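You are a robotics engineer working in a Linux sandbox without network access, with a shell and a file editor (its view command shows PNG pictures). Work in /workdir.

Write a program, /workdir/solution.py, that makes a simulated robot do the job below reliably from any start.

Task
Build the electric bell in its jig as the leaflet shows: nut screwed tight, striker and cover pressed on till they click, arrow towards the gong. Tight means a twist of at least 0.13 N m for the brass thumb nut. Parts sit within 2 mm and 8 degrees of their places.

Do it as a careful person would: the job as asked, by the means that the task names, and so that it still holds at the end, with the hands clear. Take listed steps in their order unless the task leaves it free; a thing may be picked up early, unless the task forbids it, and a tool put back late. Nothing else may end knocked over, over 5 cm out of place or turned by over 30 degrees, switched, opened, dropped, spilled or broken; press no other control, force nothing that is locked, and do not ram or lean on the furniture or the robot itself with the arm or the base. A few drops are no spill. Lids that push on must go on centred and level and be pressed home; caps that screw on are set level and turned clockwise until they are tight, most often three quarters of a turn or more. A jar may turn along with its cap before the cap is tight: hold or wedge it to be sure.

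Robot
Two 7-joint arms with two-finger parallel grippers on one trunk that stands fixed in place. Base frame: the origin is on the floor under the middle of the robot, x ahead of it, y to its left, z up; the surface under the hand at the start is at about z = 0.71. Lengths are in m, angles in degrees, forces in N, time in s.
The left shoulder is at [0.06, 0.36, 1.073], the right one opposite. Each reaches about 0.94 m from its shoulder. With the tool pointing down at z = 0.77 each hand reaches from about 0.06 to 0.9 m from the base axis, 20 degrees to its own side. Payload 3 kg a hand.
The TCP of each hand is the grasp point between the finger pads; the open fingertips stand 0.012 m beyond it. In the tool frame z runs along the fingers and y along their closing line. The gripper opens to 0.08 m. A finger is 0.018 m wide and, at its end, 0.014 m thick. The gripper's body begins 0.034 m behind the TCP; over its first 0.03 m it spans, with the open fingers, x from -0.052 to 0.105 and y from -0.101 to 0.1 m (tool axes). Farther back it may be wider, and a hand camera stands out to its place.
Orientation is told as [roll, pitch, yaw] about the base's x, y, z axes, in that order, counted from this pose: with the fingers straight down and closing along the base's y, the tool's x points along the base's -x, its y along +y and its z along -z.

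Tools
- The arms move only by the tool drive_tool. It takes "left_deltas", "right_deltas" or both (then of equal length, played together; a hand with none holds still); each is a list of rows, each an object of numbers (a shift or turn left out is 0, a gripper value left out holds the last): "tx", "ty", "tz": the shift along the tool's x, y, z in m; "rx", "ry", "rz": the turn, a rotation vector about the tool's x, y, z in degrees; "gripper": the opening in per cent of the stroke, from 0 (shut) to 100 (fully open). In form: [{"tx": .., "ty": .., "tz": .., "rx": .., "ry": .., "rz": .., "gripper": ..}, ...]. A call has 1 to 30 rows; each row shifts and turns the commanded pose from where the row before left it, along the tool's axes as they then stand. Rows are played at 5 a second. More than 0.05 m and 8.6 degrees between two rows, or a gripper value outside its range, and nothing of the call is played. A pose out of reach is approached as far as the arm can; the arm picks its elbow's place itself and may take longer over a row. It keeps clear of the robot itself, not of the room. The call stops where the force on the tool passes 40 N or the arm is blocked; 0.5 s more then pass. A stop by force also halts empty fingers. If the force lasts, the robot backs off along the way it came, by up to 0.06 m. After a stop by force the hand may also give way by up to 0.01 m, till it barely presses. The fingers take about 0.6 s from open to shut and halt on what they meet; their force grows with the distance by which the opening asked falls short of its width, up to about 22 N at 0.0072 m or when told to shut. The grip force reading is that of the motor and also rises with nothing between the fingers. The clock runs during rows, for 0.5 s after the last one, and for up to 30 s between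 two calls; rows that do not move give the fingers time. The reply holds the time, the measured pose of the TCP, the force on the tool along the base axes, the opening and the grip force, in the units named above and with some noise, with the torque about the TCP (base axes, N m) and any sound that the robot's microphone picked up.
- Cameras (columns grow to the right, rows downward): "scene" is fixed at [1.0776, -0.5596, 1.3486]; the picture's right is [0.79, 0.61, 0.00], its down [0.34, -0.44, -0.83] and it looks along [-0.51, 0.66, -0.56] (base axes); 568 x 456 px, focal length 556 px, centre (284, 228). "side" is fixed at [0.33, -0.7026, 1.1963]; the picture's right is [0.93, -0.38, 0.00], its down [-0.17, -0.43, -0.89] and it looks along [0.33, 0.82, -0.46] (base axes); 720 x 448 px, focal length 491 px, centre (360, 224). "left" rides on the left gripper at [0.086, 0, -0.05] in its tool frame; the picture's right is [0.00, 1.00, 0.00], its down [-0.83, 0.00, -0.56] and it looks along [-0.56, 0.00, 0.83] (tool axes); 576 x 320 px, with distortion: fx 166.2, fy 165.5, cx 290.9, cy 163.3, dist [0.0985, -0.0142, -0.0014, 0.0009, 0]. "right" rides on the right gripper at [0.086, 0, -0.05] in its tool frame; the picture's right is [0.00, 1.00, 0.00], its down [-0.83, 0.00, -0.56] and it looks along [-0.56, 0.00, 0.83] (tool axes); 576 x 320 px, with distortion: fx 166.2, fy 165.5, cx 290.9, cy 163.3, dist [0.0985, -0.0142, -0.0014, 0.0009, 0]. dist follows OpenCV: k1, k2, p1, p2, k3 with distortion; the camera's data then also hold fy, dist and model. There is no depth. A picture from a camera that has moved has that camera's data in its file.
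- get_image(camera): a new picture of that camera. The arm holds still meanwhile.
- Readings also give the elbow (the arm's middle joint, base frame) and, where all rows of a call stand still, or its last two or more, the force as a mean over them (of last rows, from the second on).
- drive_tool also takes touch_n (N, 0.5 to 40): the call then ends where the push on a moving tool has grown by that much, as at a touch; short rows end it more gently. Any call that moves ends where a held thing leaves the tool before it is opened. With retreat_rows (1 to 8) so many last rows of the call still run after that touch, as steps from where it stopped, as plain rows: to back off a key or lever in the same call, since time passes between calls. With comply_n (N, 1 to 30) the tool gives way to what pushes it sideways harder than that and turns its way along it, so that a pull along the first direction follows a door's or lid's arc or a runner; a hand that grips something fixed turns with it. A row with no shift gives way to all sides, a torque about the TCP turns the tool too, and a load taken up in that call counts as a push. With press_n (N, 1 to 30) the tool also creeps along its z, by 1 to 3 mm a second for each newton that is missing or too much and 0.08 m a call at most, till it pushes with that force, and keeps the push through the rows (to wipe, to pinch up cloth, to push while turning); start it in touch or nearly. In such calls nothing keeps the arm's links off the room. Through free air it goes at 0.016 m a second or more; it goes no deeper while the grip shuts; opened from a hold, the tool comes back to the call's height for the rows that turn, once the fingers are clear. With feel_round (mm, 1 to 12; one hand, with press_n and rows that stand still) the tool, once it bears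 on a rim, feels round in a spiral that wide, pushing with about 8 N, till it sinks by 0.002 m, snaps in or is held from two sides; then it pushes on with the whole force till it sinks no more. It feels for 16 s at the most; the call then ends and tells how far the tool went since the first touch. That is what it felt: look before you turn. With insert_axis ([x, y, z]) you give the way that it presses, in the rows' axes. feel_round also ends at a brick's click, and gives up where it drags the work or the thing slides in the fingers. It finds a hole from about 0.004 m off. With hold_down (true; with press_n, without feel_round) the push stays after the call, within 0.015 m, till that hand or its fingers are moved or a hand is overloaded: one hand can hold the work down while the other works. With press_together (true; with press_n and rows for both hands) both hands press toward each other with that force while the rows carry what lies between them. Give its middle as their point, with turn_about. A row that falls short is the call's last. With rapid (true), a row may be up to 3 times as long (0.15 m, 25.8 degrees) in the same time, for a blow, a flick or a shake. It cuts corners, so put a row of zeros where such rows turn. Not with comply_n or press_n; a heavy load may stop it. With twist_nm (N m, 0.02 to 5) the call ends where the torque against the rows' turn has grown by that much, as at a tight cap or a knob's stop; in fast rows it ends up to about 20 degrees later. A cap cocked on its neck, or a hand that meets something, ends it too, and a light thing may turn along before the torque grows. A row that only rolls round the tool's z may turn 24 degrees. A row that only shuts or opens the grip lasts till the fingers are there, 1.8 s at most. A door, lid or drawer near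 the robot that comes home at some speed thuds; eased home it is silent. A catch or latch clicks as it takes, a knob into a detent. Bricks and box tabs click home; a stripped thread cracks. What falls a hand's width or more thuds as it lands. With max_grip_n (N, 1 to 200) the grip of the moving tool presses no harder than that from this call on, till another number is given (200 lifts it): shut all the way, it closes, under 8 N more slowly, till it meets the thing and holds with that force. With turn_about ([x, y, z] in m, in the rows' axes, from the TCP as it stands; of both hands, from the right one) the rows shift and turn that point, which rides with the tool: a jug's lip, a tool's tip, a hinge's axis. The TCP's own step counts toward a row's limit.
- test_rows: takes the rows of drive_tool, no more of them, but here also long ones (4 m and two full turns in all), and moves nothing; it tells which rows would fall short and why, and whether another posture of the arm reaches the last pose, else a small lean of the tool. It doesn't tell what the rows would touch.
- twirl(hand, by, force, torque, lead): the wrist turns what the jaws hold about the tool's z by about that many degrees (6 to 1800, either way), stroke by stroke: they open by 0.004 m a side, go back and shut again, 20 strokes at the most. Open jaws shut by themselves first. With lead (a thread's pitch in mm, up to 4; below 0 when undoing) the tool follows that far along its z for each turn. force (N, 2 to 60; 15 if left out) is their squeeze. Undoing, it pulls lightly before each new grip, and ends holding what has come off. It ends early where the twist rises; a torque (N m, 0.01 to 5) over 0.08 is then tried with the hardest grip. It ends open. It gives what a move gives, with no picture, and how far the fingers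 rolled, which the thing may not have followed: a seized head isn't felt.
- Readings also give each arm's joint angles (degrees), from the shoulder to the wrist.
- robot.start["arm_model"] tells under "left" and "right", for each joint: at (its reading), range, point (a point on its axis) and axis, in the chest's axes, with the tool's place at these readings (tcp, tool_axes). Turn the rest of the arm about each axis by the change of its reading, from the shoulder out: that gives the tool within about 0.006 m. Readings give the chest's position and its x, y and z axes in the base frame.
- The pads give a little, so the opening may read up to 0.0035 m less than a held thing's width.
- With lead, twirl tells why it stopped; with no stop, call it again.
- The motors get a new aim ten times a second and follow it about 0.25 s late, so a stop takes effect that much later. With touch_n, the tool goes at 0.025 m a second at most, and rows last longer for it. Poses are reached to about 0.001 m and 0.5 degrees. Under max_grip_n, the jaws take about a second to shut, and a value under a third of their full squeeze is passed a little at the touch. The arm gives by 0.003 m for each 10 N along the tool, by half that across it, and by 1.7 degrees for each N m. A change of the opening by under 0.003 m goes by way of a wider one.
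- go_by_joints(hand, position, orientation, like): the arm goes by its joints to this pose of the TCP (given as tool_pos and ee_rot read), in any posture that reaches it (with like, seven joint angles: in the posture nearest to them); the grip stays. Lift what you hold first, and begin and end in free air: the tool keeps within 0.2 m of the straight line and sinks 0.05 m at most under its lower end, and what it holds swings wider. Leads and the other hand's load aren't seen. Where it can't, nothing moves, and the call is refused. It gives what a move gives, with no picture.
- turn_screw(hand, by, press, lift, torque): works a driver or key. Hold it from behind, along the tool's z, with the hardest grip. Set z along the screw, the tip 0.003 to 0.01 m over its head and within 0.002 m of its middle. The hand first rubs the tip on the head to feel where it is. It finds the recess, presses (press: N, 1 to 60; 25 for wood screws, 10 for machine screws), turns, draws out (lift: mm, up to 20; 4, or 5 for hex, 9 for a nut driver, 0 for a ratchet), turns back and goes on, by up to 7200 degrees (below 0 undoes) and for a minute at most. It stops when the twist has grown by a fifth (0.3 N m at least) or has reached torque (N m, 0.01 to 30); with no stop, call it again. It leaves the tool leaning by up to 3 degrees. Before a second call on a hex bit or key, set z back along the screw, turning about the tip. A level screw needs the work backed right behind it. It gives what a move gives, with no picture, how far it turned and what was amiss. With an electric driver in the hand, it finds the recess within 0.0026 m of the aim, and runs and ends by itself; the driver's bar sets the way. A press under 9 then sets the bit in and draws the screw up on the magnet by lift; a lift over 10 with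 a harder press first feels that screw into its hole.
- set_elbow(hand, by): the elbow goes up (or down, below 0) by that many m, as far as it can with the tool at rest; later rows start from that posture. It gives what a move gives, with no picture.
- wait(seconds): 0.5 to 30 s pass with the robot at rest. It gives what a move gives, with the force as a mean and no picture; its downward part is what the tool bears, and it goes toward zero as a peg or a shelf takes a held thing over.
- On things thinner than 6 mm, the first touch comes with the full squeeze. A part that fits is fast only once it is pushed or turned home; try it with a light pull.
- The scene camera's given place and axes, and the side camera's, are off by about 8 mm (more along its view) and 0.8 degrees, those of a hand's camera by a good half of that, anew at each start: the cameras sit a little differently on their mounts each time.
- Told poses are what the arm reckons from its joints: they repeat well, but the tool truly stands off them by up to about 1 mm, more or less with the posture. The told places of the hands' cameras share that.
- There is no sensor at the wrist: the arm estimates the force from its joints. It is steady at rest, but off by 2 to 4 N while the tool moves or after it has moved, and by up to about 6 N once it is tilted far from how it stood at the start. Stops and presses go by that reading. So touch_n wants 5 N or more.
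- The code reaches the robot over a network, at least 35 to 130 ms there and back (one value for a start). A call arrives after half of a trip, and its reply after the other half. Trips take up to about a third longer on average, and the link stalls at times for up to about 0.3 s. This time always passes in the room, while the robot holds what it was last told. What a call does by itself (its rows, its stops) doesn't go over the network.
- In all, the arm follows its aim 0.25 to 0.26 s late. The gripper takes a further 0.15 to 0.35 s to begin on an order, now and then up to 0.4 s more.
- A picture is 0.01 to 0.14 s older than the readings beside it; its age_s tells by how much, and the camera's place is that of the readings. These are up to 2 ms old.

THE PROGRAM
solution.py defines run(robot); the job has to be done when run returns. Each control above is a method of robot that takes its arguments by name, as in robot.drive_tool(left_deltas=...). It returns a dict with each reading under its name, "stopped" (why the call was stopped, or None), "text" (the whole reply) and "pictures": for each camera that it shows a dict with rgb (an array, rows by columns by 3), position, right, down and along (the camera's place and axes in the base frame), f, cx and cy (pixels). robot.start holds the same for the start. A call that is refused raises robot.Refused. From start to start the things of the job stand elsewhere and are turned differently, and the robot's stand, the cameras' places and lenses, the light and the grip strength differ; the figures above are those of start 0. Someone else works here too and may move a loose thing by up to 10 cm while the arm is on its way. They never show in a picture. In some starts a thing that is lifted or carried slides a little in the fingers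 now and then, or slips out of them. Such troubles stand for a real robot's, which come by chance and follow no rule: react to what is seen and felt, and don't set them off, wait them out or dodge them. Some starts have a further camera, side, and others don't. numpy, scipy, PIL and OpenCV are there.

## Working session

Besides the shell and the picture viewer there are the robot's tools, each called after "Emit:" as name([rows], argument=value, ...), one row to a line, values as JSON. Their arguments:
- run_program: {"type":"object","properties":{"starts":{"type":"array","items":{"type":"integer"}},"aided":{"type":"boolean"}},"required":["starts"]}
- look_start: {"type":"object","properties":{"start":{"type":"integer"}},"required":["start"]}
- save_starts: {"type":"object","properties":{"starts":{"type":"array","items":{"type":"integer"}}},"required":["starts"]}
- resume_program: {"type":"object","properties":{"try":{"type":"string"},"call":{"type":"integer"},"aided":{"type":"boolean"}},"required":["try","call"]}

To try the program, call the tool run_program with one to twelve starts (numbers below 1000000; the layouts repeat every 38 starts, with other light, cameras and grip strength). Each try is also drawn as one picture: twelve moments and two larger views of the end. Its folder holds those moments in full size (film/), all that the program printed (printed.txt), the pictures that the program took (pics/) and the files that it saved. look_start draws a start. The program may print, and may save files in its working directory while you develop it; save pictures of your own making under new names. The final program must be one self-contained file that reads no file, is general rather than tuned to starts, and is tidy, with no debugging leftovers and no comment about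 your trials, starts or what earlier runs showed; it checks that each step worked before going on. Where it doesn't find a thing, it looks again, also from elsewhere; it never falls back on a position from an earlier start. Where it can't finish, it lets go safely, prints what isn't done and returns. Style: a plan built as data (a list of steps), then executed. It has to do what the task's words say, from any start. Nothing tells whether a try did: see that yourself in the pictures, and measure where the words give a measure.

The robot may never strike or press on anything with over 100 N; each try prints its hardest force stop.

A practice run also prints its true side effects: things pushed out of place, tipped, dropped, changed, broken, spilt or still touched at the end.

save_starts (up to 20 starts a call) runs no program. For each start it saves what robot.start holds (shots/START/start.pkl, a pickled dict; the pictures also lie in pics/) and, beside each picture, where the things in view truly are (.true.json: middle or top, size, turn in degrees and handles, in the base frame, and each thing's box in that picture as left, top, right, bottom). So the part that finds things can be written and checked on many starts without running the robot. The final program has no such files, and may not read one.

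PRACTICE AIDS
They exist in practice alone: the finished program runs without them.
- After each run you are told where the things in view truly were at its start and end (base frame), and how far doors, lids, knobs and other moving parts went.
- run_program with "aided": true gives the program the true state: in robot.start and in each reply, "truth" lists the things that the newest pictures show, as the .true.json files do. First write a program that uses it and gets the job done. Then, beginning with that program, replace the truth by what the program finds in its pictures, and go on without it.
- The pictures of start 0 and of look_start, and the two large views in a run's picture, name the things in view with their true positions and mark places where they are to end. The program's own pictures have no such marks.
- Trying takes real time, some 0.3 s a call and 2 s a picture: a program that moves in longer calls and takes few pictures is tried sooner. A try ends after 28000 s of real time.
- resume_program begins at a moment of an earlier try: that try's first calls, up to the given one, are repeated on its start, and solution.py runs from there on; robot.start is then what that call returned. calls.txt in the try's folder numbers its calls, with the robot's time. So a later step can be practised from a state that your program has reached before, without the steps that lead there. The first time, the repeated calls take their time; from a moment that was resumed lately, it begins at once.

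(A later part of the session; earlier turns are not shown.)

```bash
cd /workdir; ls; ls dev src; wc -l src/*.py; cat dev/final.sh; cat dev/lg.sh
```

```text
dev
log.txt
pics
runs
shots
solution.py
src
start0
tab.py
tab.txt
dev:
all2.sh
boot.py
both.sh
build.sh
cal21.pkl
camvar.py
col.pkl
data.py
dbg.py
drop.py
e1.py
e2.py
e3.py
e4.py
ed.py
endst.py
f_base.py
f_coil.py
f_rest.py
final.sh
final_1.py
final_2.py
final_3.py
forces.py
gt.pkl
leaf.py
lg.sh
lib.py
live.py
mkgt.py
mont.py
old
pfit.py
rec.py
t10.py
t11.py
t12.py
t13.py
t14.py
t15.py
t16.py
t17.py
t18.py
t19.py
t20.py
t21.py
t22.py
t23.py
t24.py
t25.py
t26.py
t27.py
t28.py
t29.py
t30.py
t31.py
t32.py
t33.py
t34.py
t35.py
t36.py
t37.py
t38.py
t39.py
t40.py
t41.py
t42.py
t43.py
t44.py
t45.py
t46.py
t47.py
t48.py
t49.py
t5.py
t50.py
t51.py
t52.py
t53.py
t54.py
t6.py
t60.py
t61.py
t62.py
t63.py
t64.py
t65.py
t66.py
t67.py
t68.py
t69.py
t7.py
t70.py
t8.py
t9.py
tidy.py
truth.py
wrap.py
x3.py
x4.py
x5.py
x6.py
x7.py
xlib.py

src:
a_geo.py
b_kit.py
c_kin.py
d_view.py
e_map.py
f_hand.py
g_find.py
h_grip.py
i_bench.py
j_job.py
   228 src/a_geo.py
    69 src/b_kit.py
    70 src/c_kin.py
   186 src/d_view.py
    70 src/e_map.py
   287 src/f_hand.py
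   300 src/g_find.py
   290 src/h_grip.py
   223 src/i_bench.py
   394 src/j_job.py
  2117 total
#!/bin/bash
# final.sh : solution.py without the dev lines
cd /workdir; python3 - <<'P'
import glob
text='\n\n'.join(open(f).read().rstrip('\n')+'\n' for f in sorted(glob.glob('src/[a-z]_*.py')))
text=''.join(l for l in text.splitlines(True) if not l.rstrip().endswith('#dev'))
open('solution.py','w').write(text)
compile(text,'solution.py','exec')
assert 'log(' not in text.replace('np.log(','') and '#dev' not in text
print(len(text.splitlines()),'lines')
P
#!/bin/bash
# lg.sh run [from-pattern [to-pattern]] ; B=1 leaves out the calls
f() { if [ -n "$B" ]; then grep -v '^   #'; else cat; fi; }
sed -n "/${2:-.}/,/${3:-ZZZZ}/p" /workdir/runs/$1/log.txt | f | grep -v '^  view\|^left_\|^right_\|^time\|^chest' | sed -E 's/(left|right) joints allow a turn about the tool.s z of: \[[^]]*\]( \| )?//; s/the force on the tool changed by as much as was asked.*/TOUCH/; s/, .insert_axis.: [^]]*]//; s/ +/ /g; s/\[ /[/g' | cut -c1-${W:-230}
```

```bash
cd /workdir; cat src/j_job.py
```

```text
# ---------------------------------------------------------------- the job

# seat: the part's place in the jig's frame. rise: how far over it the part is free of what it goes on.
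# short: how far over it the fingers let go. enough: a part that has come down this far is well on.
# lean, facings, gap: how far the hand may lean there, how the wrist may be turned, and by how much the fingers open.
# top, spread: the height at which fingertips can press on the part, and their opening for that.
Step = namedtuple('Step', 'part seat rise short enough lean facings gap top spread finish')
PLAN = [Step('yoke', (YOKE_X, 0, 8), 6, 0, 3, 20, (180, 0), 17, 29, 20, 'set'),
        Step('coil', (YOKE_X, -15, 15.8), 21.2, 11.5, 14, 10, (180, 0), 7, 19, 10, 'set'),
        Step('coil', (YOKE_X, 15, 15.8), 21.2, 11.5, 14, 10, (180, 0), 7, 19, 10, 'set'),
        Step('spacer', (STUD_X, 0, 8), 29.5, 0, 5, 10, (180, 0, 90), 10, 18, 8, 'set'),
        Step('gong', (STUD_X, 0, 10.5), 12, 0, 4, 10, (180, 0), 8, 16.7, 9, 'set'),
        Step('nut', (STUD_X, 0, 27.5), 10, 0, 8, 0, (90, 180, 0), 8, 13.8, 0, 'screw'),
        Step('striker', (PILLAR_X, 0, 38), 6.5, 0, 4, 20, (180, 0, 90, 270), 8, 11.6, 0, 'click'),
        Step('cover', (COVER_X, 0, 8), 42, 0, 6, 20, (180, 0, 90, 270), 8, 47, 0, 'click')]
ACTIONS, SETBACKS = 250, 15                            # at most so many in all, and so many in one step
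PITCH, THREAD_TURNS, TIGHT = 1, 5.5, (0.18, 0.18, 0.18, 0.16, 0.16, 0.14, 0.14, 0.14)      # mm, turns, N m asked for in turn
Move = namedtuple('Move', 'action thing hand first second')


def fit_in_hand(kind, view, held, clue):
    """How a part truly sits between the pads, where it may have swivelled or slid, most likely downwards; and how well that fits."""
    x, z, turn = np.mgrid[-14:15:2, -8:15:2, -36:37:6].reshape(3, -1)
    poses, down = view.tool @ stack(np.c_[x, 0 * x, z], turn[:, None] * EY) @ held, -view.tool[2, :3] * (1, 0, 1)

    def scores(poses, count):
        moves = inv(view.tool) @ poses
        slides = carry(moves, kind.middle[None])[:, 0] - carry(held, kind.middle)
        odd = norm(slides - np.maximum(slides @ unit(down), 0)[:, None] * unit(down))
        swivels = np.degrees(np.abs(np.arctan2(*(moves @ inv(held))[:, 0, [2, 0]].T)))
        return kind.rate(poses, [clue], count)[0] - seen * (0.5 * np.tanh(0.2 * odd + 0.06 * swivels) + 0.15 * (norm(slides) > 1.5))

    seen = kind.rate((view.tool @ held)[None], [clue])[1][0]
    starts = [view.tool @ held, *poses[distinct(kind, poses, scores(poses, 100), 2, 4)]]
    fits = np.array([refine(kind, at, [view], (2, 1.5, 1.5), (slack, 0.5, slack, 0.3, slack, 0.3), PILLAR, axes=view.tool[:3, :3])[0]
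                     for at, slack in zip(starts, (0.3, 0.8, 0.8, 0.8, 0.8))])
    log('  in hand', (scores(fits, 200) / seen).round(2))  #dev
    best = fits[(scores(fits, 200) + 0.1 * seen * (np.arange(len(fits)) == 0)).argmax()]
    return inv(view.tool) @ best, kind.rate(best[None], [clue])[0][0] / max(seen, 1)


class Fitter(Bench):
    """Carries out the steps of the plan."""

    def __init__(self, robot):
        super().__init__(robot)
        self.mishaps = Setback, robot.Refused, ValueError      # the last: a fit or a search with nothing to go by
        self.chosen = {}                                       # the part that each step works with
        self.troubles = {step: [] for step in PLAN}            # what has gone wrong in it, and with which hand

    @property
    def todo(self):
        return [step for step in PLAN if step not in self.chosen or not self.chosen[step].built]

    def work(self):
        """Work at the first step that isn't done, till none is left or one will not come right."""
        for _ in range(ACTIONS):
            if not self.todo or len(self.troubles[self.todo[0]]) > SETBACKS:
                break
            step = self.todo[0]
            if step not in self.chosen:
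                spare = [thing for thing in self.things if thing.kind.name == step.part and thing not in self.chosen.values()]
                self.chosen[step] = max(spare, key=lambda thing: thing.at[2, 2] if thing.found else -2)
            try:
                self.advance(step, self.chosen[step])
            except self.mishaps as trouble:
                if str(trouble) not in dict(self.troubles[step]):
                    print('%s: %s' % (step.part, trouble))
                self.troubles[step].append((str(trouble), self.active))
                log('SETBACK', trouble)  #dev
                self.recover(step, self.chosen[step])

    def advance(self, step, thing):
        """Do the next thing that brings a step nearer to its end."""
        log('ADVANCE', step.part, 't%d' % self.active.reading['time'], 'found' * bool(thing.found), 'seated' * bool(thing.seated), None if thing.at is None else (thing.middle.round(1), round(angle(thing.at[:3, 2], EZ))))  #dev
        lost = [other for other in self.loose if not other.found and (other is thing or not other.sought)]
        if self.active.thing:
            self.unload(self.active)
        elif thing.seated:
            self.secure(step, thing, self.active)
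        elif lost:
            self.seek(lost[0])
        else:
            move = self.next_move(step, thing)
            if thing.witness and not move:
                raise Setback('there is no way to get at the %s' % step.part)
            subject = move.thing if thing.witness else thing
            hand = move.hand if move else self.nearest(thing)[len(self.troubles[step]) % 2]
            log('  move', move and (move.action.__name__, move.thing.kind.name, move.hand.side))  #dev
            if subject.witness is not hand:
                self.study(subject, hand)
            else:
                self.use(hand)
                move.action(step, *move[1:])

    def recover(self, step, thing):
        """Take note if a part has left the fingers. Have things looked at anew: after several setbacks also the part
        that was set in before, and the whole bench."""
        hand, count, before = self.active, len(self.troubles[step]), PLAN[PLAN.index(step) - 1]
        if hand.thing:
            hand.grip(0)
            if not hand.holds:
                hand.thing.put(raised(hand.tool @ hand.held, min(20 - hand.tool[2, 3], 0)), False)
                thing.seated = hand.thing is thing and norm((thing.middle - step.seat)[:2]) < 50
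                hand.thing = None
                hand.grip(hand.width + 4)
        elif count % 5 == 0 and not thing.seated:
            thing.put(None, False)
        if count % 3 == 0 and before.finish == 'set' and not thing.seated:
            self.chosen[before].built = False
        for other in self.loose:
            other.witness = None

    def next_move(self, step, thing):
        """Build a part in if it can be taken well; else move it, or what is in the way, into the open; else push it there."""
        hands = [(hand, (hand is not self.active) + sum(0.5 for _, which in self.troubles[step] if which is hand)) for hand in self.hands]

        def direct(*without):
            return building_grip(step, thing.kind, thing.at, hands, self.clutter(thing, *without))

        def indirect(*without):
            clutter = self.clutter(thing, *without)
            return clearing_move(thing.kind, thing.at, hands, clutter, lambda at: building_grip(step, thing.kind, at, hands, clutter))

        def pushing(*without):
            return pushing_move(thing.kind, thing.at, hands, self.clutter(thing, *without))

        def make_room(way):
            spots = [thing.middle, np.array(step.seat)]
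            near = [t for t in self.loose if t.found and t is not thing and t.kind.name in PINCHES and norm(t.middle - spots).min() < 170]
            for other in sorted(near, key=lambda t: norm(t.middle - spots).min() - 2 * t.kind.radius):
                if way(other) and (found := clearing_move(other.kind, other.at, hands, self.clutter(other), avoid=spots)):
                    return Move(self.shift, other, *found[1:])
            return None

        if found := direct():
            return Move(self.build_in, thing, *found[1:])
        if thing.moves and thing.at[2, 2] > 0.9 and (move := make_room(direct)):
            return move
        if found := indirect():
            return Move(self.shift, thing, *found[1:])
        if move := make_room(direct) or make_room(indirect):
            return move
        if found := pushing():
            return Move(self.push, thing, *found[1:])
        if found := rough_move(thing.kind, thing.at, hands, self.clutter(thing)):
            return Move(self.shift, thing, *found[1:])
        return make_room(pushing)

    def close_in(self, thing, hand, tool, opening):
        """Bring the fingers to a pose beside a part, after a last look at it. Gives the pose, set right by that look."""
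        at = thing.at
        self.shunned.append(tool)
        hand.travel(backed(tool, APPROACH), self.clutter(), opening)
        view = hand.look()
        self.review([view])
        if thing.witness is not hand:
            raise Setback('the %s is not where it was' % thing.kind.name)
        thing.at = refine(thing.kind, at, thing.views + [view], (1.5, 1.5), (1, 1, 0.2, 0.2, 0.2, 3), BOARD + self.solids(thing))[0]
        log('  last look', thing.middle - carry(at, thing.kind.middle), rotvec(thing.at @ inv(at)))  #dev
        tool = thing.at @ inv(at) @ tool
        if self.clutter(thing).hand_room(np.array(between(hand.goal, tool, 10, 8)), opening, 0).min() < -3:
            raise Setback('something has come between the hand and the %s' % thing.kind.name)
        if hand.ease(tool, 3) > 3:
            hand.back_off(APPROACH)
            raise Setback('the fingers met something on their way to the %s' % thing.kind.name)
        return tool

    def pick(self, thing, hand, grip):
        """Take a part up."""
        log('  grip cost %.1f pinch %d turn %d lean %d aside %d gap %d width %.1f' % tuple(grip[k] for k in ('cost', 'pinch', 'turn', 'lean', 'aside', 'gap', 'width')), 'z', (thing.at @ grip['pose'])[:3, 2])  #dev
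        opening = min(grip['width'] + grip['gap'], 80)
        tool = self.close_in(thing, hand, thing.at @ grip['pose'], opening)
        hand.grip(0)
        if not max(grip['width'] - 6.5, 2) < hand.opening < grip['width'] + 3:
            hand.grip(opening)
            hand.back_off(APPROACH)
            raise Setback('the grip on the %s did not close as it should' % thing.kind.name)
        hand.thing, hand.width, hand.held = thing, hand.opening, pose((inv(hand.tool) @ tool)[:3, 3] * (1, 0, 1)) @ inv(grip['pose'])
        thing.put(thing.at, False)
        clutter = self.clutter()
        hand.draw_in(clutter)
        hand.rise(APPROACH, clutter)

    def regard(self, hand):
        """Look at what the hand holds, and past it. Gives the view, and whether the part still sits well between the pads."""
        view, kind, before = hand.look(), hand.thing.kind, hand.held
        hand.check_hold()
        hand.held, fit = fit_in_hand(kind, view, before, self.clues([view])[0])
        view.hand += [s.moved(hand.held) for s in kind.solids]
        self.review([view])
        return view, fit > -0.1 and abs(carry(hand.held - before, kind.middle)[0]) < 6

    def let_go(self, hand, at, gap):
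        """Take the push off a part, so that the hand doesn't sink, then open the fingers and back off."""
        hand.drive([hand.tool])
        hand.grip(hand.opening + gap)
        hand.thing.put(at)
        hand.thing = None
        hand.back_off(APPROACH)

    def set_down(self, hand, place):
        """Put what the hand holds down gently."""
        log('  set down at', carry(place, hand.thing.kind.middle), 'tilt', angle(place[:3, 2], EZ))  #dev
        hand.travel(raised(place, 20) @ inv(hand.held), self.clutter())
        self.regard(hand)
        tool = raised(place, -hand.thing.kind.clearance(place[None], GROUND)[0]) @ inv(hand.held)
        if self.clutter().hand_room(tool[None], hand.opening, 1, hand.load)[0] < -4:
            raise Setback('there is no room to set the %s down' % hand.thing.kind.name)
        hand.ease(raised(tool, -1.5), 1.5, 6)
        hand.thing.moves += 1
        self.let_go(hand, hand.tool @ hand.held, 10)

    def unload(self, hand):
        """Set a part down in the open as it hangs, else where it came from."""
        kind, clutter = hand.thing.kind, self.clutter()
        stand, spots = grounded(kind, (hand.tool @ hand.held)[None])[0], free_spots(kind, hand.tool[:3, 3], clutter)
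        ways = placings(hand, stand, inv(hand.held), min(hand.opening + 10, 80), spots, clutter)
        self.set_down(hand, ways[0][1] if ways else hand.thing.at)

    def shift(self, step, thing, hand, grip, place):
        self.pick(thing, hand, grip)
        self.set_down(hand, place)

    def push(self, step, thing, hand, first, last):
        way = (last - first)[:3, 3]
        left = hand.ease(shifted(self.close_in(thing, hand, first, 0), way), 4, 9)
        thing.put(shifted(thing.at, way - left * unit(way)))
        hand.back_off(APPROACH)

    def build_in(self, step, thing, hand, grip, seat):
        self.pick(thing, hand, grip)
        hand.clicks = 0
        seat = self.insert(step, hand, seat)
        thing.seated, thing.presses, thing.felt = True, 0, np.inf
        if step.finish == 'screw':
            hand.thing = None
            thing.put(seat)
            self.screw(thing, hand, seat)
        else:
            self.let_go(hand, seat, step.gap)
            if step.finish == 'click':
                self.press(step, thing, hand)

    def insert(self, step, hand, seat):
        """Lower a held part on to its seat, feeling for it if need be. Gives the seat as it was seen."""
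        for _ in range(3):
            hand.travel(raised(seat, step.rise + 10) @ inv(hand.held), self.clutter())
            view, firm = self.regard(hand)
            seen = self.jig_shift([view]) @ seat
            goal = seen @ inv(hand.held)
            log('  seat seen off by', (seen - seat)[:3, 3], 'lean', angle(goal[:3, 2], -EZ))  #dev
            room = self.clutter().hand_room(raised(goal, step.enough)[None], hand.opening, 0)[0]
            if angle(goal[:3, 2], -EZ) > step.lean + 15 or room < -1 or not firm and len(self.troubles[step]) < 5:
                raise Setback('the %s has slid too far in the fingers' % step.part)
            hand.move(raised(goal, step.rise + 5), 4)
            hand.ease(raised(goal, step.short or -1.5), 1.2, 8)
            log('  inserted, left', (hand.tool - goal)[:3, 3])  #dev
            if (hand.tool - goal)[2, 3] > step.enough and hand.holds:
                hand.press(12, feel_round=3)
                log('  felt, left', (hand.tool - goal)[:3, 3])  #dev
            hand.check_hold()
            if (hand.tool - goal)[2, 3] <= step.enough:
                return seen
            hand.move(raised(hand.goal, 12), 4)
        raise Setback('the %s does not go on' % step.part)

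    def reach_over(self, step, hand, point, opening):
        """Bring the hand, upright, over a point."""
        clutter = self.clutter()
        tools = np.array([pose(point) @ spin(facing) @ DOWN for facing in step.facings])
        costs = strain(hand, tools, clutter) + angle(tools[:, :3, 0], hand.tool[:3, 0]) / 90
        hand.travel(raised(tools[costs.argmin()], 20), clutter, opening)
        return tools[costs.argmin()]

    def press(self, step, thing, hand):
        """Press a part home with the fingertips; one that clicks, harder if it hasn't yet."""
        tool = self.reach_over(step, hand, carry(thing.at, (0, 0, step.top + TIP)), step.spread)
        hand.ease(raised(tool, step.seat[2] - thing.at[2, 3] - 2), 1.5, 6)
        for force in (20, 30) if step.finish == 'click' else (10,):
            hand.press(force)
            log('  pressed', force, (hand.tool - tool)[:3, 3], 'clicks', hand.clicks)  #dev
            if hand.clicks:
                break
        thing.fast, thing.presses = hand.clicks > 0, thing.presses + 1
        thing.felt = abs(hand.tool[2, 3] - TIP - step.top - step.seat[2])
        hand.back_off(APPROACH)

    def screw(self, thing, hand, seat):
        """Run the nut that is between the fingers down its thread, stroke by stroke, and twist it tight."""
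        thing.presses += 1
        axis, level, turned = seat[:3, 3] * (1, 1, 0), seat[2, 3] + 15.5, 0

        def upright(lift=0):
            along = hand.goal[:3, 0]
            return pose(axis + (level + lift) * EZ, (0, 0, np.degrees(np.arctan2(-along[1], -along[0])))) @ DOWN

        def roll(degrees):
            count = int(abs(degrees) // 23) + 1
            hand.drive([hand.goal @ spin(degrees * k / count) for k in range(1, count + 1)])

        while turned < 360 * THREAD_TURNS:
            hand.grip(0)
            if hand.opening < 15:
                hand.grip(28)
                raise Setback('the nut is not between the fingers')
            stroke = np.clip(min(hand.roll_room()[0] - 20, 360 * THREAD_TURNS + 1 - turned), 8, 250)
            start, turns = raised(hand.goal, -1.2 if turned < 360 else -0.5), np.linspace(0, stroke, int(stroke // 8.4) + 2)[1:]
            hand.drive([nudged(start, np.array([0, 0, -PITCH * turn / 360, 0, 0, -turn]), axis) for turn in turns])
            turned += stroke
            hand.grip(28)
            hand.drive(between(hand.goal, upright(max(4.5 - PITCH * turned / 360, 0)), 4, 4))
            roll(30 - hand.roll_room()[1] if turned < 360 * THREAD_TURNS else (hand.roll_room()[0] - hand.roll_room()[1]) / 2)
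        proofs = 0
        for torque in TIGHT:
            hand.note(self.robot.twirl(hand=hand.side, by=240, force=60, torque=torque, lead=PITCH))
            proofs = proofs + 1 if 'torque asked for' in hand.reading['text'] else 0
            hand.drive(between(hand.goal, upright(), 4, 4))
            if proofs == 2:
                break
        thing.fast = proofs > 0
        hand.back_off(APPROACH)

    def seat_fit(self, step, thing, hand):
        """A part's pose at its seat, as seen from two sides, or None if it isn't there."""
        kind, seat = thing.kind, pose(step.seat)
        thing.put(seat)
        views = self.inspect(thing, hand)
        if not views:
            raise Setback('the seat of the %s cannot be looked at' % step.part)
        clues = self.clues(views, thing)
        turns = [pose(kind.middle, turn) @ pose(-kind.middle)
                 for turn in ((0, 0, 0), (0, 0, 90), (0, 0, 180), (180, 0, 0), (127.3, 127.3, 0))]
        fits = []
        for turn in turns[:5 if step.part in ('coil', 'nut') else 3 if step.part == 'cover' else 1]:
            poses = np.array([raised(seat, up) @ turn for up in range(-1, 14)])
            start = poses[kind.rate(poses, clues)[0].argmax()]
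            fits.append(refine(kind, start, views, (2, 1.5, 1.5), (1, 1, 1, 2, 2, 4), PILLAR + self.solids(thing))[0])
        total, seen = kind.rate(np.array(fits), clues)
        best = (total - 0.15 * seen[0] * (np.arange(len(fits)) > 0)).argmax()
        at = inv(self.jig_shift(views)) @ fits[best]
        log('  seat fit', (total / seen).round(2), (at - seat)[:3, 3], rotvec(at), 'raw', (fits[best] - seat)[:3, 3])  #dev
        del clues
        self.review(views)
        return at if total[best] > (-0.15 if thing.fast else 0.03) * seen[best] else None

    def secure(self, step, thing, hand):
        """See how a part sits in its seat, and make it fast or press it down if it needs that."""
        seat, at = pose(step.seat), self.seat_fit(step, thing, hand)
        if at is None:
            thing.seated = thing.found = False
            raise Setback('the %s is not in its seat' % step.part)
        thing.at = min(at @ thing.kind.twins, key=lambda at: norm(rotvec(at)))
        off = (thing.at - seat)[:3, 3]
        askew = angle(thing.at[:3, 2], EZ) if thing.kind.turned else norm(rotvec(thing.at))
        home = min(off[2], thing.felt) < 1.5 + thing.presses and norm(off[:2]) < 2.5 and askew < 8
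        if home and (thing.fast or step.finish == 'set' or step.finish == 'click' and thing.presses > 1):
            thing.at, thing.built = seat, True
        elif thing.fast and thing.presses > 2:
            raise Setback('the %s is fast but does not sit right' % step.part)
        elif askew > 20 or thing.presses > (2 if step.finish == 'click' else 0) and step.finish != 'screw':
            thing.seated = False
        elif step.finish == 'screw':
            hand.ease(self.reach_over(step, hand, thing.at[:3, 3] + (0, 0, 15), 30), 2)
            self.screw(thing, hand, raised(thing.at, -off[2]))
        else:
            self.press(step, thing, hand)

    def finish(self):
        """Put down whatever is still held, and take the hand away."""
        for action in (self.unload, self.lower, self.park):
            try:
                if self.active and (self.active.thing or action == self.park):
                    action(self.active)
            except self.mishaps as trouble:
                print(trouble)

    def lower(self, hand):
        hand.ease(raised(hand.goal, BENCH_Z - hand.goal[2, 3]), 4)
        self.let_go(hand, hand.tool @ hand.held, 10)


def run(robot):
    fitter = Fitter(robot)
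    for vary in (0, 0.5, 0.5):
        try:
            fitter.start(vary)
        except fitter.mishaps as trouble:
            print(trouble)
            continue
        fitter.work()
        break
    fitter.finish()
    print('Not done: ' + ', '.join(step.part for step in fitter.todo) if fitter.todo else 'The bell is built.')
```

```bash
cd /workdir; dev/final.sh; cat src/i_bench.py
```

```text
2115 lines
# ---------------------------------------------------------------- the bench: what lies where, and the hands that look at it

PARK = {'left': pose((250, 620, 1100), (0, 0, 40)) @ DOWN, 'right': pose((300, -620, 1100), (0, 0, -40)) @ DOWN}
OUTLOOKS = [pose((x, y, 1100)) @ DOWN for x, y in ((500, -50), (620, -200), (400, -200), (600, 50))]
# Each hand's round of views: the spot looked at, the heading, the lean and the distance.
TOUR = {'right': [((0, 0, 0), 180, 34, 170), ((0, 0, 0), 90, 25, 230), ((70, 120, 0), 90, 10, 210),
                  ((200, 10, 0), 90, 10, 220), ((200, 0, 0), 0, 25, 200)],
        'left': [((0, 0, 0), 0, 34, 170), ((0, 0, 0), 90, 25, 230), ((-70, 120, 0), 90, 10, 210),
                 ((-120, -20, 0), 90, 10, 220), ((-180, 0, 0), 180, 28, 220)]}
UNSEEN = [box('any', (-300, 350), (-150, 200), (0, 50))]               # where a thing that isn't found may be
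JIG = Shape(LANDMARKS.solids[:4] + BASE[1:6], 1.5)


class Thing:
    """A loose thing: where it was last, and which hand's close views that rests on."""

    def __init__(self, name):
        self.kind = KINDS[name]
        self.at, self.found, self.witness, self.views = None, False, None, []
        self.sought = self.seated = self.fast = self.built = False
        self.moves = self.presses = 0
        self.felt = np.inf                                # how far from its seat's height the fingertips found it

    def put(self, at, found=True):
        self.at, self.found, self.witness, self.views = at, found, None, []
        self.sought &= not found

    @property
    def middle(self):
        return carry(self.at, self.kind.middle)

    @property
    def solids(self):
        return [s.moved(self.at) for s in self.kind.solids] if self.found else []


class Bench:
    def __init__(self, robot):
        self.robot = robot
        self.hands = [Hand(robot, side) for side in ('right', 'left')]
        self.active = None
        self.things = [Thing(name) for name in ('cover', 'tape', 'gong', 'coil', 'coil', 'striker', 'nut', 'spacer', 'yoke')]
        # Till the leaflet is found, all the room in which it may stand counts as taken.
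        self.leaflet = [Solid(s.material, np.vstack([carry(pose((-472, y, BENCH_Z)), s.corners) for y in (-25, 15)])) for s in LEAFLET]
        self.shunned = []
        self.chance = np.random.default_rng(0)

    @property
    def loose(self):
        return [thing for thing in self.things if thing.kind.name in PINCHES and not (thing.seated or thing is self.active.thing)]

    def solids(self, *without):
        return [s for thing in self.things if thing not in without for s in thing.solids]

    def clutter(self, *without, wary=False):
        unseen = UNSEEN if wary and not all(thing.found for thing in self.loose) else []
        return Clutter(self.leaflet[:1] + unseen + self.solids(*without), self.leaflet[1:], self.shunned)

    def clues(self, views, *without):
        solids = self.leaflet + self.solids(*without)
        return [Clues(view, solids) for view in views]

    def park(self, hand):
        hand.follow(inv(hand.jig) @ READY, self.clutter())
        hand.swing_to(PARK[hand.side])

    def use(self, hand):
        """Make way for a hand by parking the other."""
        if self.active is not hand:
            self.park(self.active)
            self.active = hand
            hand.swing_to(READY)

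    def look_at(self, hand, spot, wishes, costs):
        """A view of a spot from the cheapest (heading, lean, distance) that the hand can get to, or None."""
        self.use(hand)
        clutter = self.clutter(wary=True)
        tools = np.array([hand.facing(spot, *wish) for wish in wishes])
        joints, room = hand.postures(tools, clutter)
        costs = costs + np.abs(joints - hand.joints).max(1) / 150 + np.maximum(25 - room, 0) / 15
        costs += sum(3 * (norm((tools - tool)[:, :3, 3]) < 5) for tool in self.shunned)
        costs[(room < 6) | (clutter.hand_room(tools, 80, 8) < 7)] = np.inf
        for k in np.argsort(costs)[:12]:
            if np.isfinite(costs[k]) and hand.route(tools[k], clutter, 80) is not None:
                self.shunned.append(tools[k])
                hand.travel(tools[k], clutter, 80)
                self.shunned.pop()
                return hand.look()
        return None

    def tour(self, hand, vary=0):
        """Views of one hand's half of the bench; with vary, from other places each time."""
        changes, views = np.mgrid[-40:41:20, -10:31:10, -30:31:30].reshape(3, -1).T, []
        for spot, *wish in TOUR[hand.side]:
            spot, wish = spot + vary * self.chance.uniform(-50, 50, 3) * (1, 1, 0), wish + vary * self.chance.uniform(-60, 60) * EX
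            views.append(self.look_at(hand, spot, wish + changes, norm(changes / (20, 8, 30))))
        return [view for view in views if view is not None]

    def inspect(self, thing, hand):
        """Close views of a thing from two sides; of a lying one, on to its ends."""
        wishes = np.array([(heading, lean, distance) for heading in range(0, 360, 20)
                           for lean, distance in ((34, 160), (20, 175), (48, 165), (30, 210), (56, 185))])
        spot, views = thing.middle, []
        eyes = np.array([(hand.facing(spot, *wish) @ hand.mount)[:3, 3] for wish in wishes])
        others, points = self.leaflet + BOARD + BASE + self.solids(thing), carry(thing.at, thing.kind.feet[:40])
        costs = np.abs(wishes[:, 1] - 34) / 30 + (wishes[:, 2] - 160) / 30 + [4 * hidden(others, points, eye).mean() for eye in eyes]
        if abs(thing.at[2, 2]) < 0.5:
            costs -= 3 * np.abs(unit(eyes - spot) @ thing.at[:3, 2])
        for _ in range(2):
            view = self.look_at(hand, spot, wishes, costs)
            if view is not None:
                views.append(view)
                costs = costs + np.maximum(50 - angle(eyes - spot, view.eye - spot), 0) / 10
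        return views

    def survey(self, hand, vary):
        """A hand's round of views, from which it learns just where the jig is and how its camera sits."""
        views = self.tour(hand, vary)
        if len(views) < 3:
            raise Setback('the %s hand cannot get round the jig' % hand.side)
        mount = find_pads(views, hand.mount)
        guesses = [hand.jig] + [find_jig(view, mount)[1] for view in views[:2]]
        share, jig, mount = max((calibrate(views, guess, mount) for guess in guesses), key=itemgetter(0))
        log('calibrated', hand.side, share)  #dev
        if share < 0.35:
            raise Setback('the jig does not show clearly')
        hand.jig, hand.mount = jig, mount
        for view in views:
            view.put(inv(jig) @ view.told, mount)
        return views

    def start(self, vary):
        """Find the jig, learn how each camera sits, and find everything; with vary, from other places than before."""
        right, left = self.hands
        score, jig = max((find_jig(View(self.robot.start['pictures'][h.side], tool_pose(self.robot.start, h.side), 80), h.mount)
                          for h in self.hands), key=itemgetter(0))
        log('jig', score, jig[:3, 3])  #dev
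        if self.active is None:
            left.swing_to(PARK['left'])
            self.active = right
        for outlook in OUTLOOKS:
            if score < 0.35:
                self.use(right)
                right.swing_to(outlook)
                score, jig = find_jig(right.look(), right.mount)
        if score < 0.35:
            raise Setback('the jig was not found')
        views, left.jig = [], jig
        for hand in self.hands:
            hand.jig = jig
            views += self.survey(hand, vary)
            jig = hand.jig
        at, share = find_leaflet(views)
        if share > 0.3:
            self.leaflet = [s.moved(at) for s in LEAFLET]
        self.find(self.things, views, self.things, 0.25)

    def find(self, things, views, wanted, bar):
        """Look for things in some views. A wanted one that shows where it was needs only a fair match, and is lost without it.
        Elsewhere it has to pass the bar. Any other thing stays as it was unless it shows clearly, and not too far off."""
        known = [thing.found and thing not in wanted for thing in things]
        for thing in things:
            thing.found = False
        clues = self.clues(views)
        for thing, stays in zip(things, known):
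            kind, solids = thing.kind, self.solids()
            heights = GROUND if kind.name == 'tape' else stamp(GROUND.copy(), self.leaflet[:1] + solids)
            score, at, seen = locate(kind, clues, heights, self.leaflet + BOARD + PILLAR + solids, thing.at, thing in wanted, self.chance)
            log('  find', kind.name, 'q%.2f seen %d' % (score / max(seen, 1), seen), None if at is None else carry(at, kind.middle).round(1), 'tilt %d' % (-1 if at is None else angle(at[:3, 2], EZ)), 'was', None if thing.at is None else thing.middle.round(1), stays)  #dev
            if thing not in wanted:
                least = 0.6 * seen + 2000
            elif thing.at is not None and norm(carry(at, kind.middle) - thing.middle) < 15:
                least = 0.12 * seen + 300
            else:
                least = bar * seen + 1200
            thing.found = stays
            if score > least:
                thing.put(max(at @ kind.twins, key=lambda at: round(at[2, 2], 3)))
            for clue in clues if thing.found and thing is not things[-1] else ():
                clue.add(thing.solids)

    def review(self, views, *wanted, bar=0.6):
        """Bring the places of the loose things up to date from some views."""
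        others = [thing for thing in self.loose if thing not in wanted and thing.at is not None]
        clues, doubted = self.clues(views, *self.loose), []
        for thing in others:
            if thing.found and thing.kind.gone(thing.at, clues):
                log('  gone', thing.kind.name, thing.middle)  #dev
                thing.put(thing.at, False)
            total, seen = thing.kind.rate(thing.at[None], clues) if thing.found else (-np.inf, 0)
            if total < 0.1 * seen - 300:
                doubted.append(thing)
        del clues
        if wanted or doubted:
            self.find([thing for thing in self.things if thing in wanted or thing in doubted], views, wanted, bar)

    def study(self, thing, hand):
        """Take a close look at a thing; the hand can then go for it, unless it has moved out of the middle of the views."""
        spot, views = thing.middle, self.inspect(thing, hand)
        if views:
            self.review(views, thing)
        if thing.found and norm(thing.middle - spot) < 30:
            thing.witness, thing.views = hand, views

    def nearest(self, thing):
        """The hands, the one on a thing's side first."""
        return sorted(self.hands, key=lambda hand: 0 if thing.at is None else -hand.chain.sense * thing.middle[0])

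    def seek(self, thing):
        """Look for a lost thing: round where it was last, then all over the bench."""
        thing.sought, views = True, []
        if thing.at is not None:
            self.study(thing, self.nearest(thing)[0])
        for hand, bar in zip(self.nearest(thing), (0.8, 0.1)):
            if not thing.found:
                views += self.tour(hand, vary=1)
                self.review(views, thing, bar=bar)
        if not thing.found:
            raise Setback('the %s was not found' % thing.kind.name)

    def jig_shift(self, views):
        """Where the jig truly is in some close views."""
        return refine(JIG, np.eye(4), views, (3, 2, 1.5, 1.5), (1, 1, 1, 0.2, 0.2, 0.3), self.solids())[0]
```

```bash
cd /workdir; cat src/f_hand.py
```

```text
# ---------------------------------------------------------------- one hand

ROW = 'tx', 'ty', 'tz', 'rx', 'ry', 'rz'
FOREARM = (310, 0), (230, 0), (160, 40), (80, 68), (0, 78), (0, 0)       # balls that fill it: how far back and aside
CRUISE = 85                                            # the tool's least height on longer ways
INLAND = np.array([-170, -65, -np.inf])                # from this x and y on, the leaflet and the bench's front edge are well away
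READY = pose((600, 0, 1100)) @ DOWN                    # high over the bench, in the robot's frame
OTHER_ARM = 305                                        # the wrist keeps this far from the other shoulder, seen from above
GIVE = 0.3                                             # how far the arm gives for each newton
FELL_SHORT = 'the hand fell short of its aim'


class Setback(Exception):
    """Something did not go as planned; the step starts over."""


def partway(a, b, shares):
    step = np.r_[b[:3, 3] - a[:3, 3], rotvec(b @ inv(a))]
    return [nudged(a, step * share, a[:3, 3]) for share in shares]


def between(a, b, millimetres, degrees):
    """Poses on the straight way from a to b, b included."""
    distance, turn = apart(a, b)
    count = max(1, int(np.ceil(max(distance / millimetres, turn / degrees))))
    return partway(a, b, np.arange(1, count + 1) / count)


def line(corners, millimetres, degrees):
    return [p for a, b in zip(corners, corners[1:]) if max(apart(a, b)) > 0.01 for p in between(a, b, millimetres, degrees)]


def backed(tool, distance):
    return tool @ pose((0, 0, -distance))


def raised(p, distance):
    return shifted(p, (0, 0, distance))


class Hand:
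    """One arm with its gripper and camera. Poses are in the jig's frame, as this arm reckons it."""

    def __init__(self, robot, side):
        self.robot, self.side = robot, side
        self.chain = Chain(robot.start, side)
        self.reading = robot.start
        self.aim = tool_pose(robot.start, side)
        self.mount = inv(self.aim) @ camera_pose(robot.start['pictures'][side])
        self.jig = np.eye(4)
        self.thing = self.held = None                     # what it carries, and that thing's pose in the tool's frame
        self.width = 0                                    # the opening with which it took hold
        self.clicks = 0

    @property
    def tool(self):
        return inv(self.jig) @ tool_pose(self.reading, self.side)

    @property
    def goal(self):
        return inv(self.jig) @ self.aim

    @property
    def opening(self):
        return 1000 * self.reading[self.side + '_gripper_width']

    @property
    def joints(self):
        return np.array(self.reading[self.side + '_joint angles'])

    @property
    def holds(self):
        return self.opening > self.width / 2

    @property
    def load(self):
        return None if self.thing is None else carry(self.held, self.thing.kind.feet)

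    def note(self, reading):
        """Take in the reply to a move."""
        self.reading, self.aim = reading, tool_pose(reading, self.side)
        self.clicks += any(line.startswith('heard') and ('snap' in line or 'click' in line) for line in reading['text'].splitlines())

    def drive(self, poses, opening=None, **options):
        """Play one row for each pose. Gives the reason for a stop, if there was one."""
        for first in range(0, len(poses), 30):
            aims = [self.aim] + [self.jig @ target for target in poses[first:first + 30]]
            steps = [inv(a) @ b for a, b in zip(aims, aims[1:])]
            rows = [dict(zip(ROW, np.r_[step[:3, 3] / 1000, rotvec(step)].round(7).tolist())) for step in steps]
            if opening is not None:
                rows[0]['gripper'] = float(np.clip(opening / 0.8, 0, 100))
            self.note(self.robot.drive_tool(**{self.side + '_deltas': rows}, **options))
            if self.reading['stopped'] or 'press_n' in options:
                return self.reading['stopped']
            if max(apart(self.aim, aims[-1])) > 6:
                return FELL_SHORT
            self.aim, = partway(aims[-1], self.aim, [0.35])               # the arm's steady error is learnt bit by bit
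        return None

    def move(self, target, pace=40, **options):
        """Go straight to a pose, by so many millimetres a row."""
        stop = self.drive(between(self.goal, target, pace, 8), **options)
        if stop:
            raise Setback(stop)

    def ease(self, target, pace, force=7):
        """Go gently towards a pose, most slowly at the end, till something is in the way. Gives the distance that is left."""
        way = unit((target - self.goal)[:3, 3])
        for push in (force, force + 2):
            near = shifted(target, -np.clip((target - self.goal)[:3, 3] @ way - 1, 0.1, 4) * way)
            stop = self.drive(between(self.goal, near, pace, 4) + between(near, target, 1.1, 4), touch_n=push)
            left = (target - self.tool)[:3, 3] @ way
            if not stop or left < 1.5:
                break
        return left

    def press(self, force, **options):
        """Push straight down with some force, then take the push off again."""
        down = -self.tool[2, :3]
        self.drive([self.goal] * 6, press_n=force, insert_axis=down.round(4).tolist(), **options)
        tool, push = self.tool, max(self.reading[self.side + '_wrist_force'][2], 0)
        self.aim = raised(self.aim, -GIVE * push)
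        self.drive([tool])

    def grip(self, opening):
        self.drive([self.goal], opening)

    def check_hold(self):
        if not self.holds:
            raise Setback('the %s has left the fingers' % self.thing.kind.name)

    def back_off(self, distance):
        self.drive(between(self.goal, backed(self.goal, distance), 8, 8))

    def swing_to(self, place):
        """Go by the joints to a high pose in the robot's frame, and into the posture that the plans reckon with."""
        like = self.chain.solve(place[None])[0][0]
        turn = Rotation.from_matrix((place @ DOWN)[:3, :3]).as_euler('xyz', degrees=True)
        try:
            self.note(self.robot.go_by_joints(hand=self.side, position=(place[:3, 3] / 1000).tolist(),
                                              orientation=turn.tolist(), like=like.tolist()))
        except self.robot.Refused:
            log('  swing refused')  #dev
            self.move(inv(self.jig) @ place, 45)

    def roll_room(self):
        """How far the wrist can still roll about the tool's z, forwards and backwards."""
        rooms = self.chain.high[6] - self.joints[6], self.joints[6] - self.chain.low[6]
        return rooms if self.chain.sense > 0 else rooms[::-1]

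    def look(self):
        self.reading = self.robot.wait(seconds=0.5)
        picture = self.robot.get_image(camera=self.side)['pictures'][self.side]
        view = View(picture, tool_pose(self.reading, self.side), self.opening)
        view.put(self.tool, self.mount)
        return view

    def arm_room(self, joints, clutter):
        """How far the forearm and the wrist keep from everything, in each posture."""
        _, points, axes = self.chain.forward(joints)
        axes = axes * self.chain.sense
        balls = [points[:, 4] - back * axes[:, 4] + aside * axes[:, 5] for back, aside in FOREARM]
        balls += [points[:, 6] - back * axes[:, 6] for back in (90, 130)]
        return clutter.ball_room(carry(inv(self.jig), np.stack(balls, 1)), 52)

    def postures(self, tools, clutter, seeds=None):
        """Postures for tool poses, and their room to the joint limits, to things and to the other arm; below 0 where the arm can't be."""
        joints, room = self.chain.solve(self.jig @ tools, seeds)
        points = self.chain.forward(joints)[1]
        across = norm((points[:, 4] - points[:, 0] * (1, -1, 1))[:, :2]) - OTHER_ARM
        return joints, np.min([room, across, self.arm_room(joints, clutter) - 6], 0)

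    def cramped(self, target, clutter):
        """Whether the forearm would come close to something at a near pose, with the elbow as it now stands."""
        return self.arm_room(self.chain.solve(self.jig @ target[None], self.joints[None], rounds=5)[0], clutter)[0] < 18

    def can_swing(self, place, clutter):
        """Whether the hand has room to go by the joints to a pose in the robot's frame."""
        sweep = self.chain.forward(np.linspace(self.joints, self.chain.solve(place[None])[0][0], 24))[0]
        return clutter.hand_room(inv(self.jig) @ sweep, self.opening, 8, self.load).min() > 6

    def straighten(self, target, clutter):
        """Bring an elbow that has wandered aside back up, before going down to a pose."""
        astray = np.abs(self.chain.solve(self.aim[None])[0][0] - self.joints).max()
        if astray > (5 if self.cramped(target, clutter) else 30) and self.can_swing(self.aim, clutter):
            log('  straighten', self.joints.round(), astray.round())  #dev
            self.swing_to(self.aim)

    def above(self, low, level, clutter, opening):
        """A pose at some level with a clear straight way from a lower one, or None; it slants away from the leaflet if need be."""
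        for aside in (0, 30, 80, 160):
            high = shifted(low, (aside, 0, level - low[2, 3]))
            rooms = clutter.hand_room(np.array([low, *between(low, high, 10, 4)]), opening, 2, self.load)
            if rooms.min() > min(rooms[0] - 1, 0):
                return high
        return None

    def rise(self, distance, clutter):
        """Go up a little, or else backwards."""
        high = self.above(self.goal, self.goal[2, 3] + distance, clutter, self.opening)
        self.move(backed(self.goal, distance) if high is None else high, 8)

    def draw_in(self, clutter):
        """Bring a part that was taken up by the leaflet or at the bench's front edge into the open, where a fall can't lose it."""
        inwards = np.maximum(INLAND - self.goal[:3, 3], 0)
        for shift, up in product((inwards, inwards * EY, inwards * EX), (10, 22, 35)):
            low = self.above(self.goal, self.goal[2, 3] + up, clutter, self.opening) if norm(shift) > 15 else None
            way = [] if low is None else between(low, shifted(low, shift), 5, 8)
            if way and clutter.hand_room(np.array(way), self.opening, 3, self.load).min() > 3:
                self.move(low, 8)
                self.move(way[-1], 5, touch_n=12)
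                break

    def withdraw(self, clutter):
        """Go to the high pose over the bench by the joints, or a little way towards it, or else up."""
        target = shifted(self.goal, 40 * unit((inv(self.jig) @ READY - self.goal)[:3, 3]))
        if self.goal[2, 3] > 2 * CRUISE and self.can_swing(READY, clutter):
            self.swing_to(READY)
        elif clutter.hand_room(np.array(between(self.goal, target, 5, 8)), self.opening, 4, self.load).min() > 2:
            self.move(target, 10)
        elif self.goal[2, 3] < 2 * CRUISE:
            self.rise(30, clutter)

    def route(self, target, clutter, opening):
        """A clear way to a pose, as the part up and across and the part down; straight if that is free. Or None."""
        start = self.goal
        low = min(start[2, 3], target[2, 3])
        if clutter.hand_room(target[None], opening, 1, self.load)[0] < 0:
            return None
        for lift in (None, 0, 30, 70, 130, 200, 300):
            ends = [start, target]
            if lift is None and (norm((start - target)[:2, 3]) > 70 and low < CRUISE or self.cramped(target, clutter)):
                continue
            if lift is not None:
                ends = [self.above(end, max(end[2, 3], min(max(low, CRUISE) + lift, 400)), clutter, opening) for end in ends]
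                if any(end is None for end in ends):
                    continue
            joints, room = self.postures(np.array(ends), clutter)
            joints[0] = self.chain.solve(self.jig @ ends[0][None], wrist=self.joints[6])[0][0]
            count = int(max(apart(*ends)[0] / 30, np.abs(joints[1] - joints[0]).max() / 6)) + 1
            share = np.linspace(0, 1, count + 1)[1:, None]
            seeds = joints[0] + (joints[1] - joints[0]) * share
            across = inv(self.jig) @ self.chain.forward(seeds)[0]
            across[:, :3, 3] = ends[0][:3, 3] + (ends[1] - ends[0])[:3, 3] * share
            across[-1] = ends[1]
            joints, rooms = self.postures(across, clutter, seeds)
            if min(room[1], rooms.min()) < 0 or self.arm_room(joints, clutter).min() < (18 if lift is None and count < 5 else 45):
                continue
            down = line([ends[1], target], 45, 8.4)
            if len(down) > 1 and self.chain.solve(self.jig @ np.array(down[:-1]))[1].min() < 0:
                continue
            if clutter.hand_room(np.array(line([ends[0], *across], 10, 4) or ends), opening, 8, self.load).min() > 6:
                return line([start, ends[0], *across], 45, 8.4) or [ends[1]], down
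        return None

    def travel(self, target, clutter, opening=None):
        """Go to a pose by a clear way, first undoing an upper arm that has twisted far round."""
        if abs(self.joints[2]) > 80:
            log('  twisted', self.joints)  #dev
            self.follow(inv(self.jig) @ READY, clutter)
            self.swing_to(READY)
        self.follow(target, clutter, opening)

    def follow(self, target, clutter, opening=None):
        """Go to a pose by a clear way, and feel for obstacles on its last, low part."""
        legs = self.route(target, clutter, self.opening if opening is None else opening)
        if legs is None:
            log('  no way from', self.goal[:3].round(2).tolist(), 'to', target[:3].round(2).tolist(), self.joints)  #dev
            self.withdraw(clutter)
            raise Setback('no clear way for the %s hand' % self.side)
        stop = None
        for way in legs:
            high = max([k + 1 for k, p in enumerate(way) if p[2, 3] > CRUISE - 1], default=0)
            stop = stop or self.drive(way[:high], opening) or self.drive(way[high:], opening, touch_n=12)
            if not stop and way is legs[0] and self.goal[2, 3] > CRUISE - 1:
                self.straighten(target, clutter)
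        if not stop and max(apart(self.tool, target)) > 2.5:
            stop = self.drive(between(self.goal, target, 20, 8), touch_n=12)
        if stop == FELL_SHORT:
            self.withdraw(clutter)
        if stop:
            raise Setback(stop)

    def facing(self, spot, heading, lean, distance):
        """The tool pose that has the camera look at a spot, heading that way and leaning that far from straight down."""
        camera = spin(heading - 90) @ pose(turn=(180 + lean, 0, 0)) @ spin(180)
        return backed(pose(spot) @ camera, distance) @ inv(self.mount)
```

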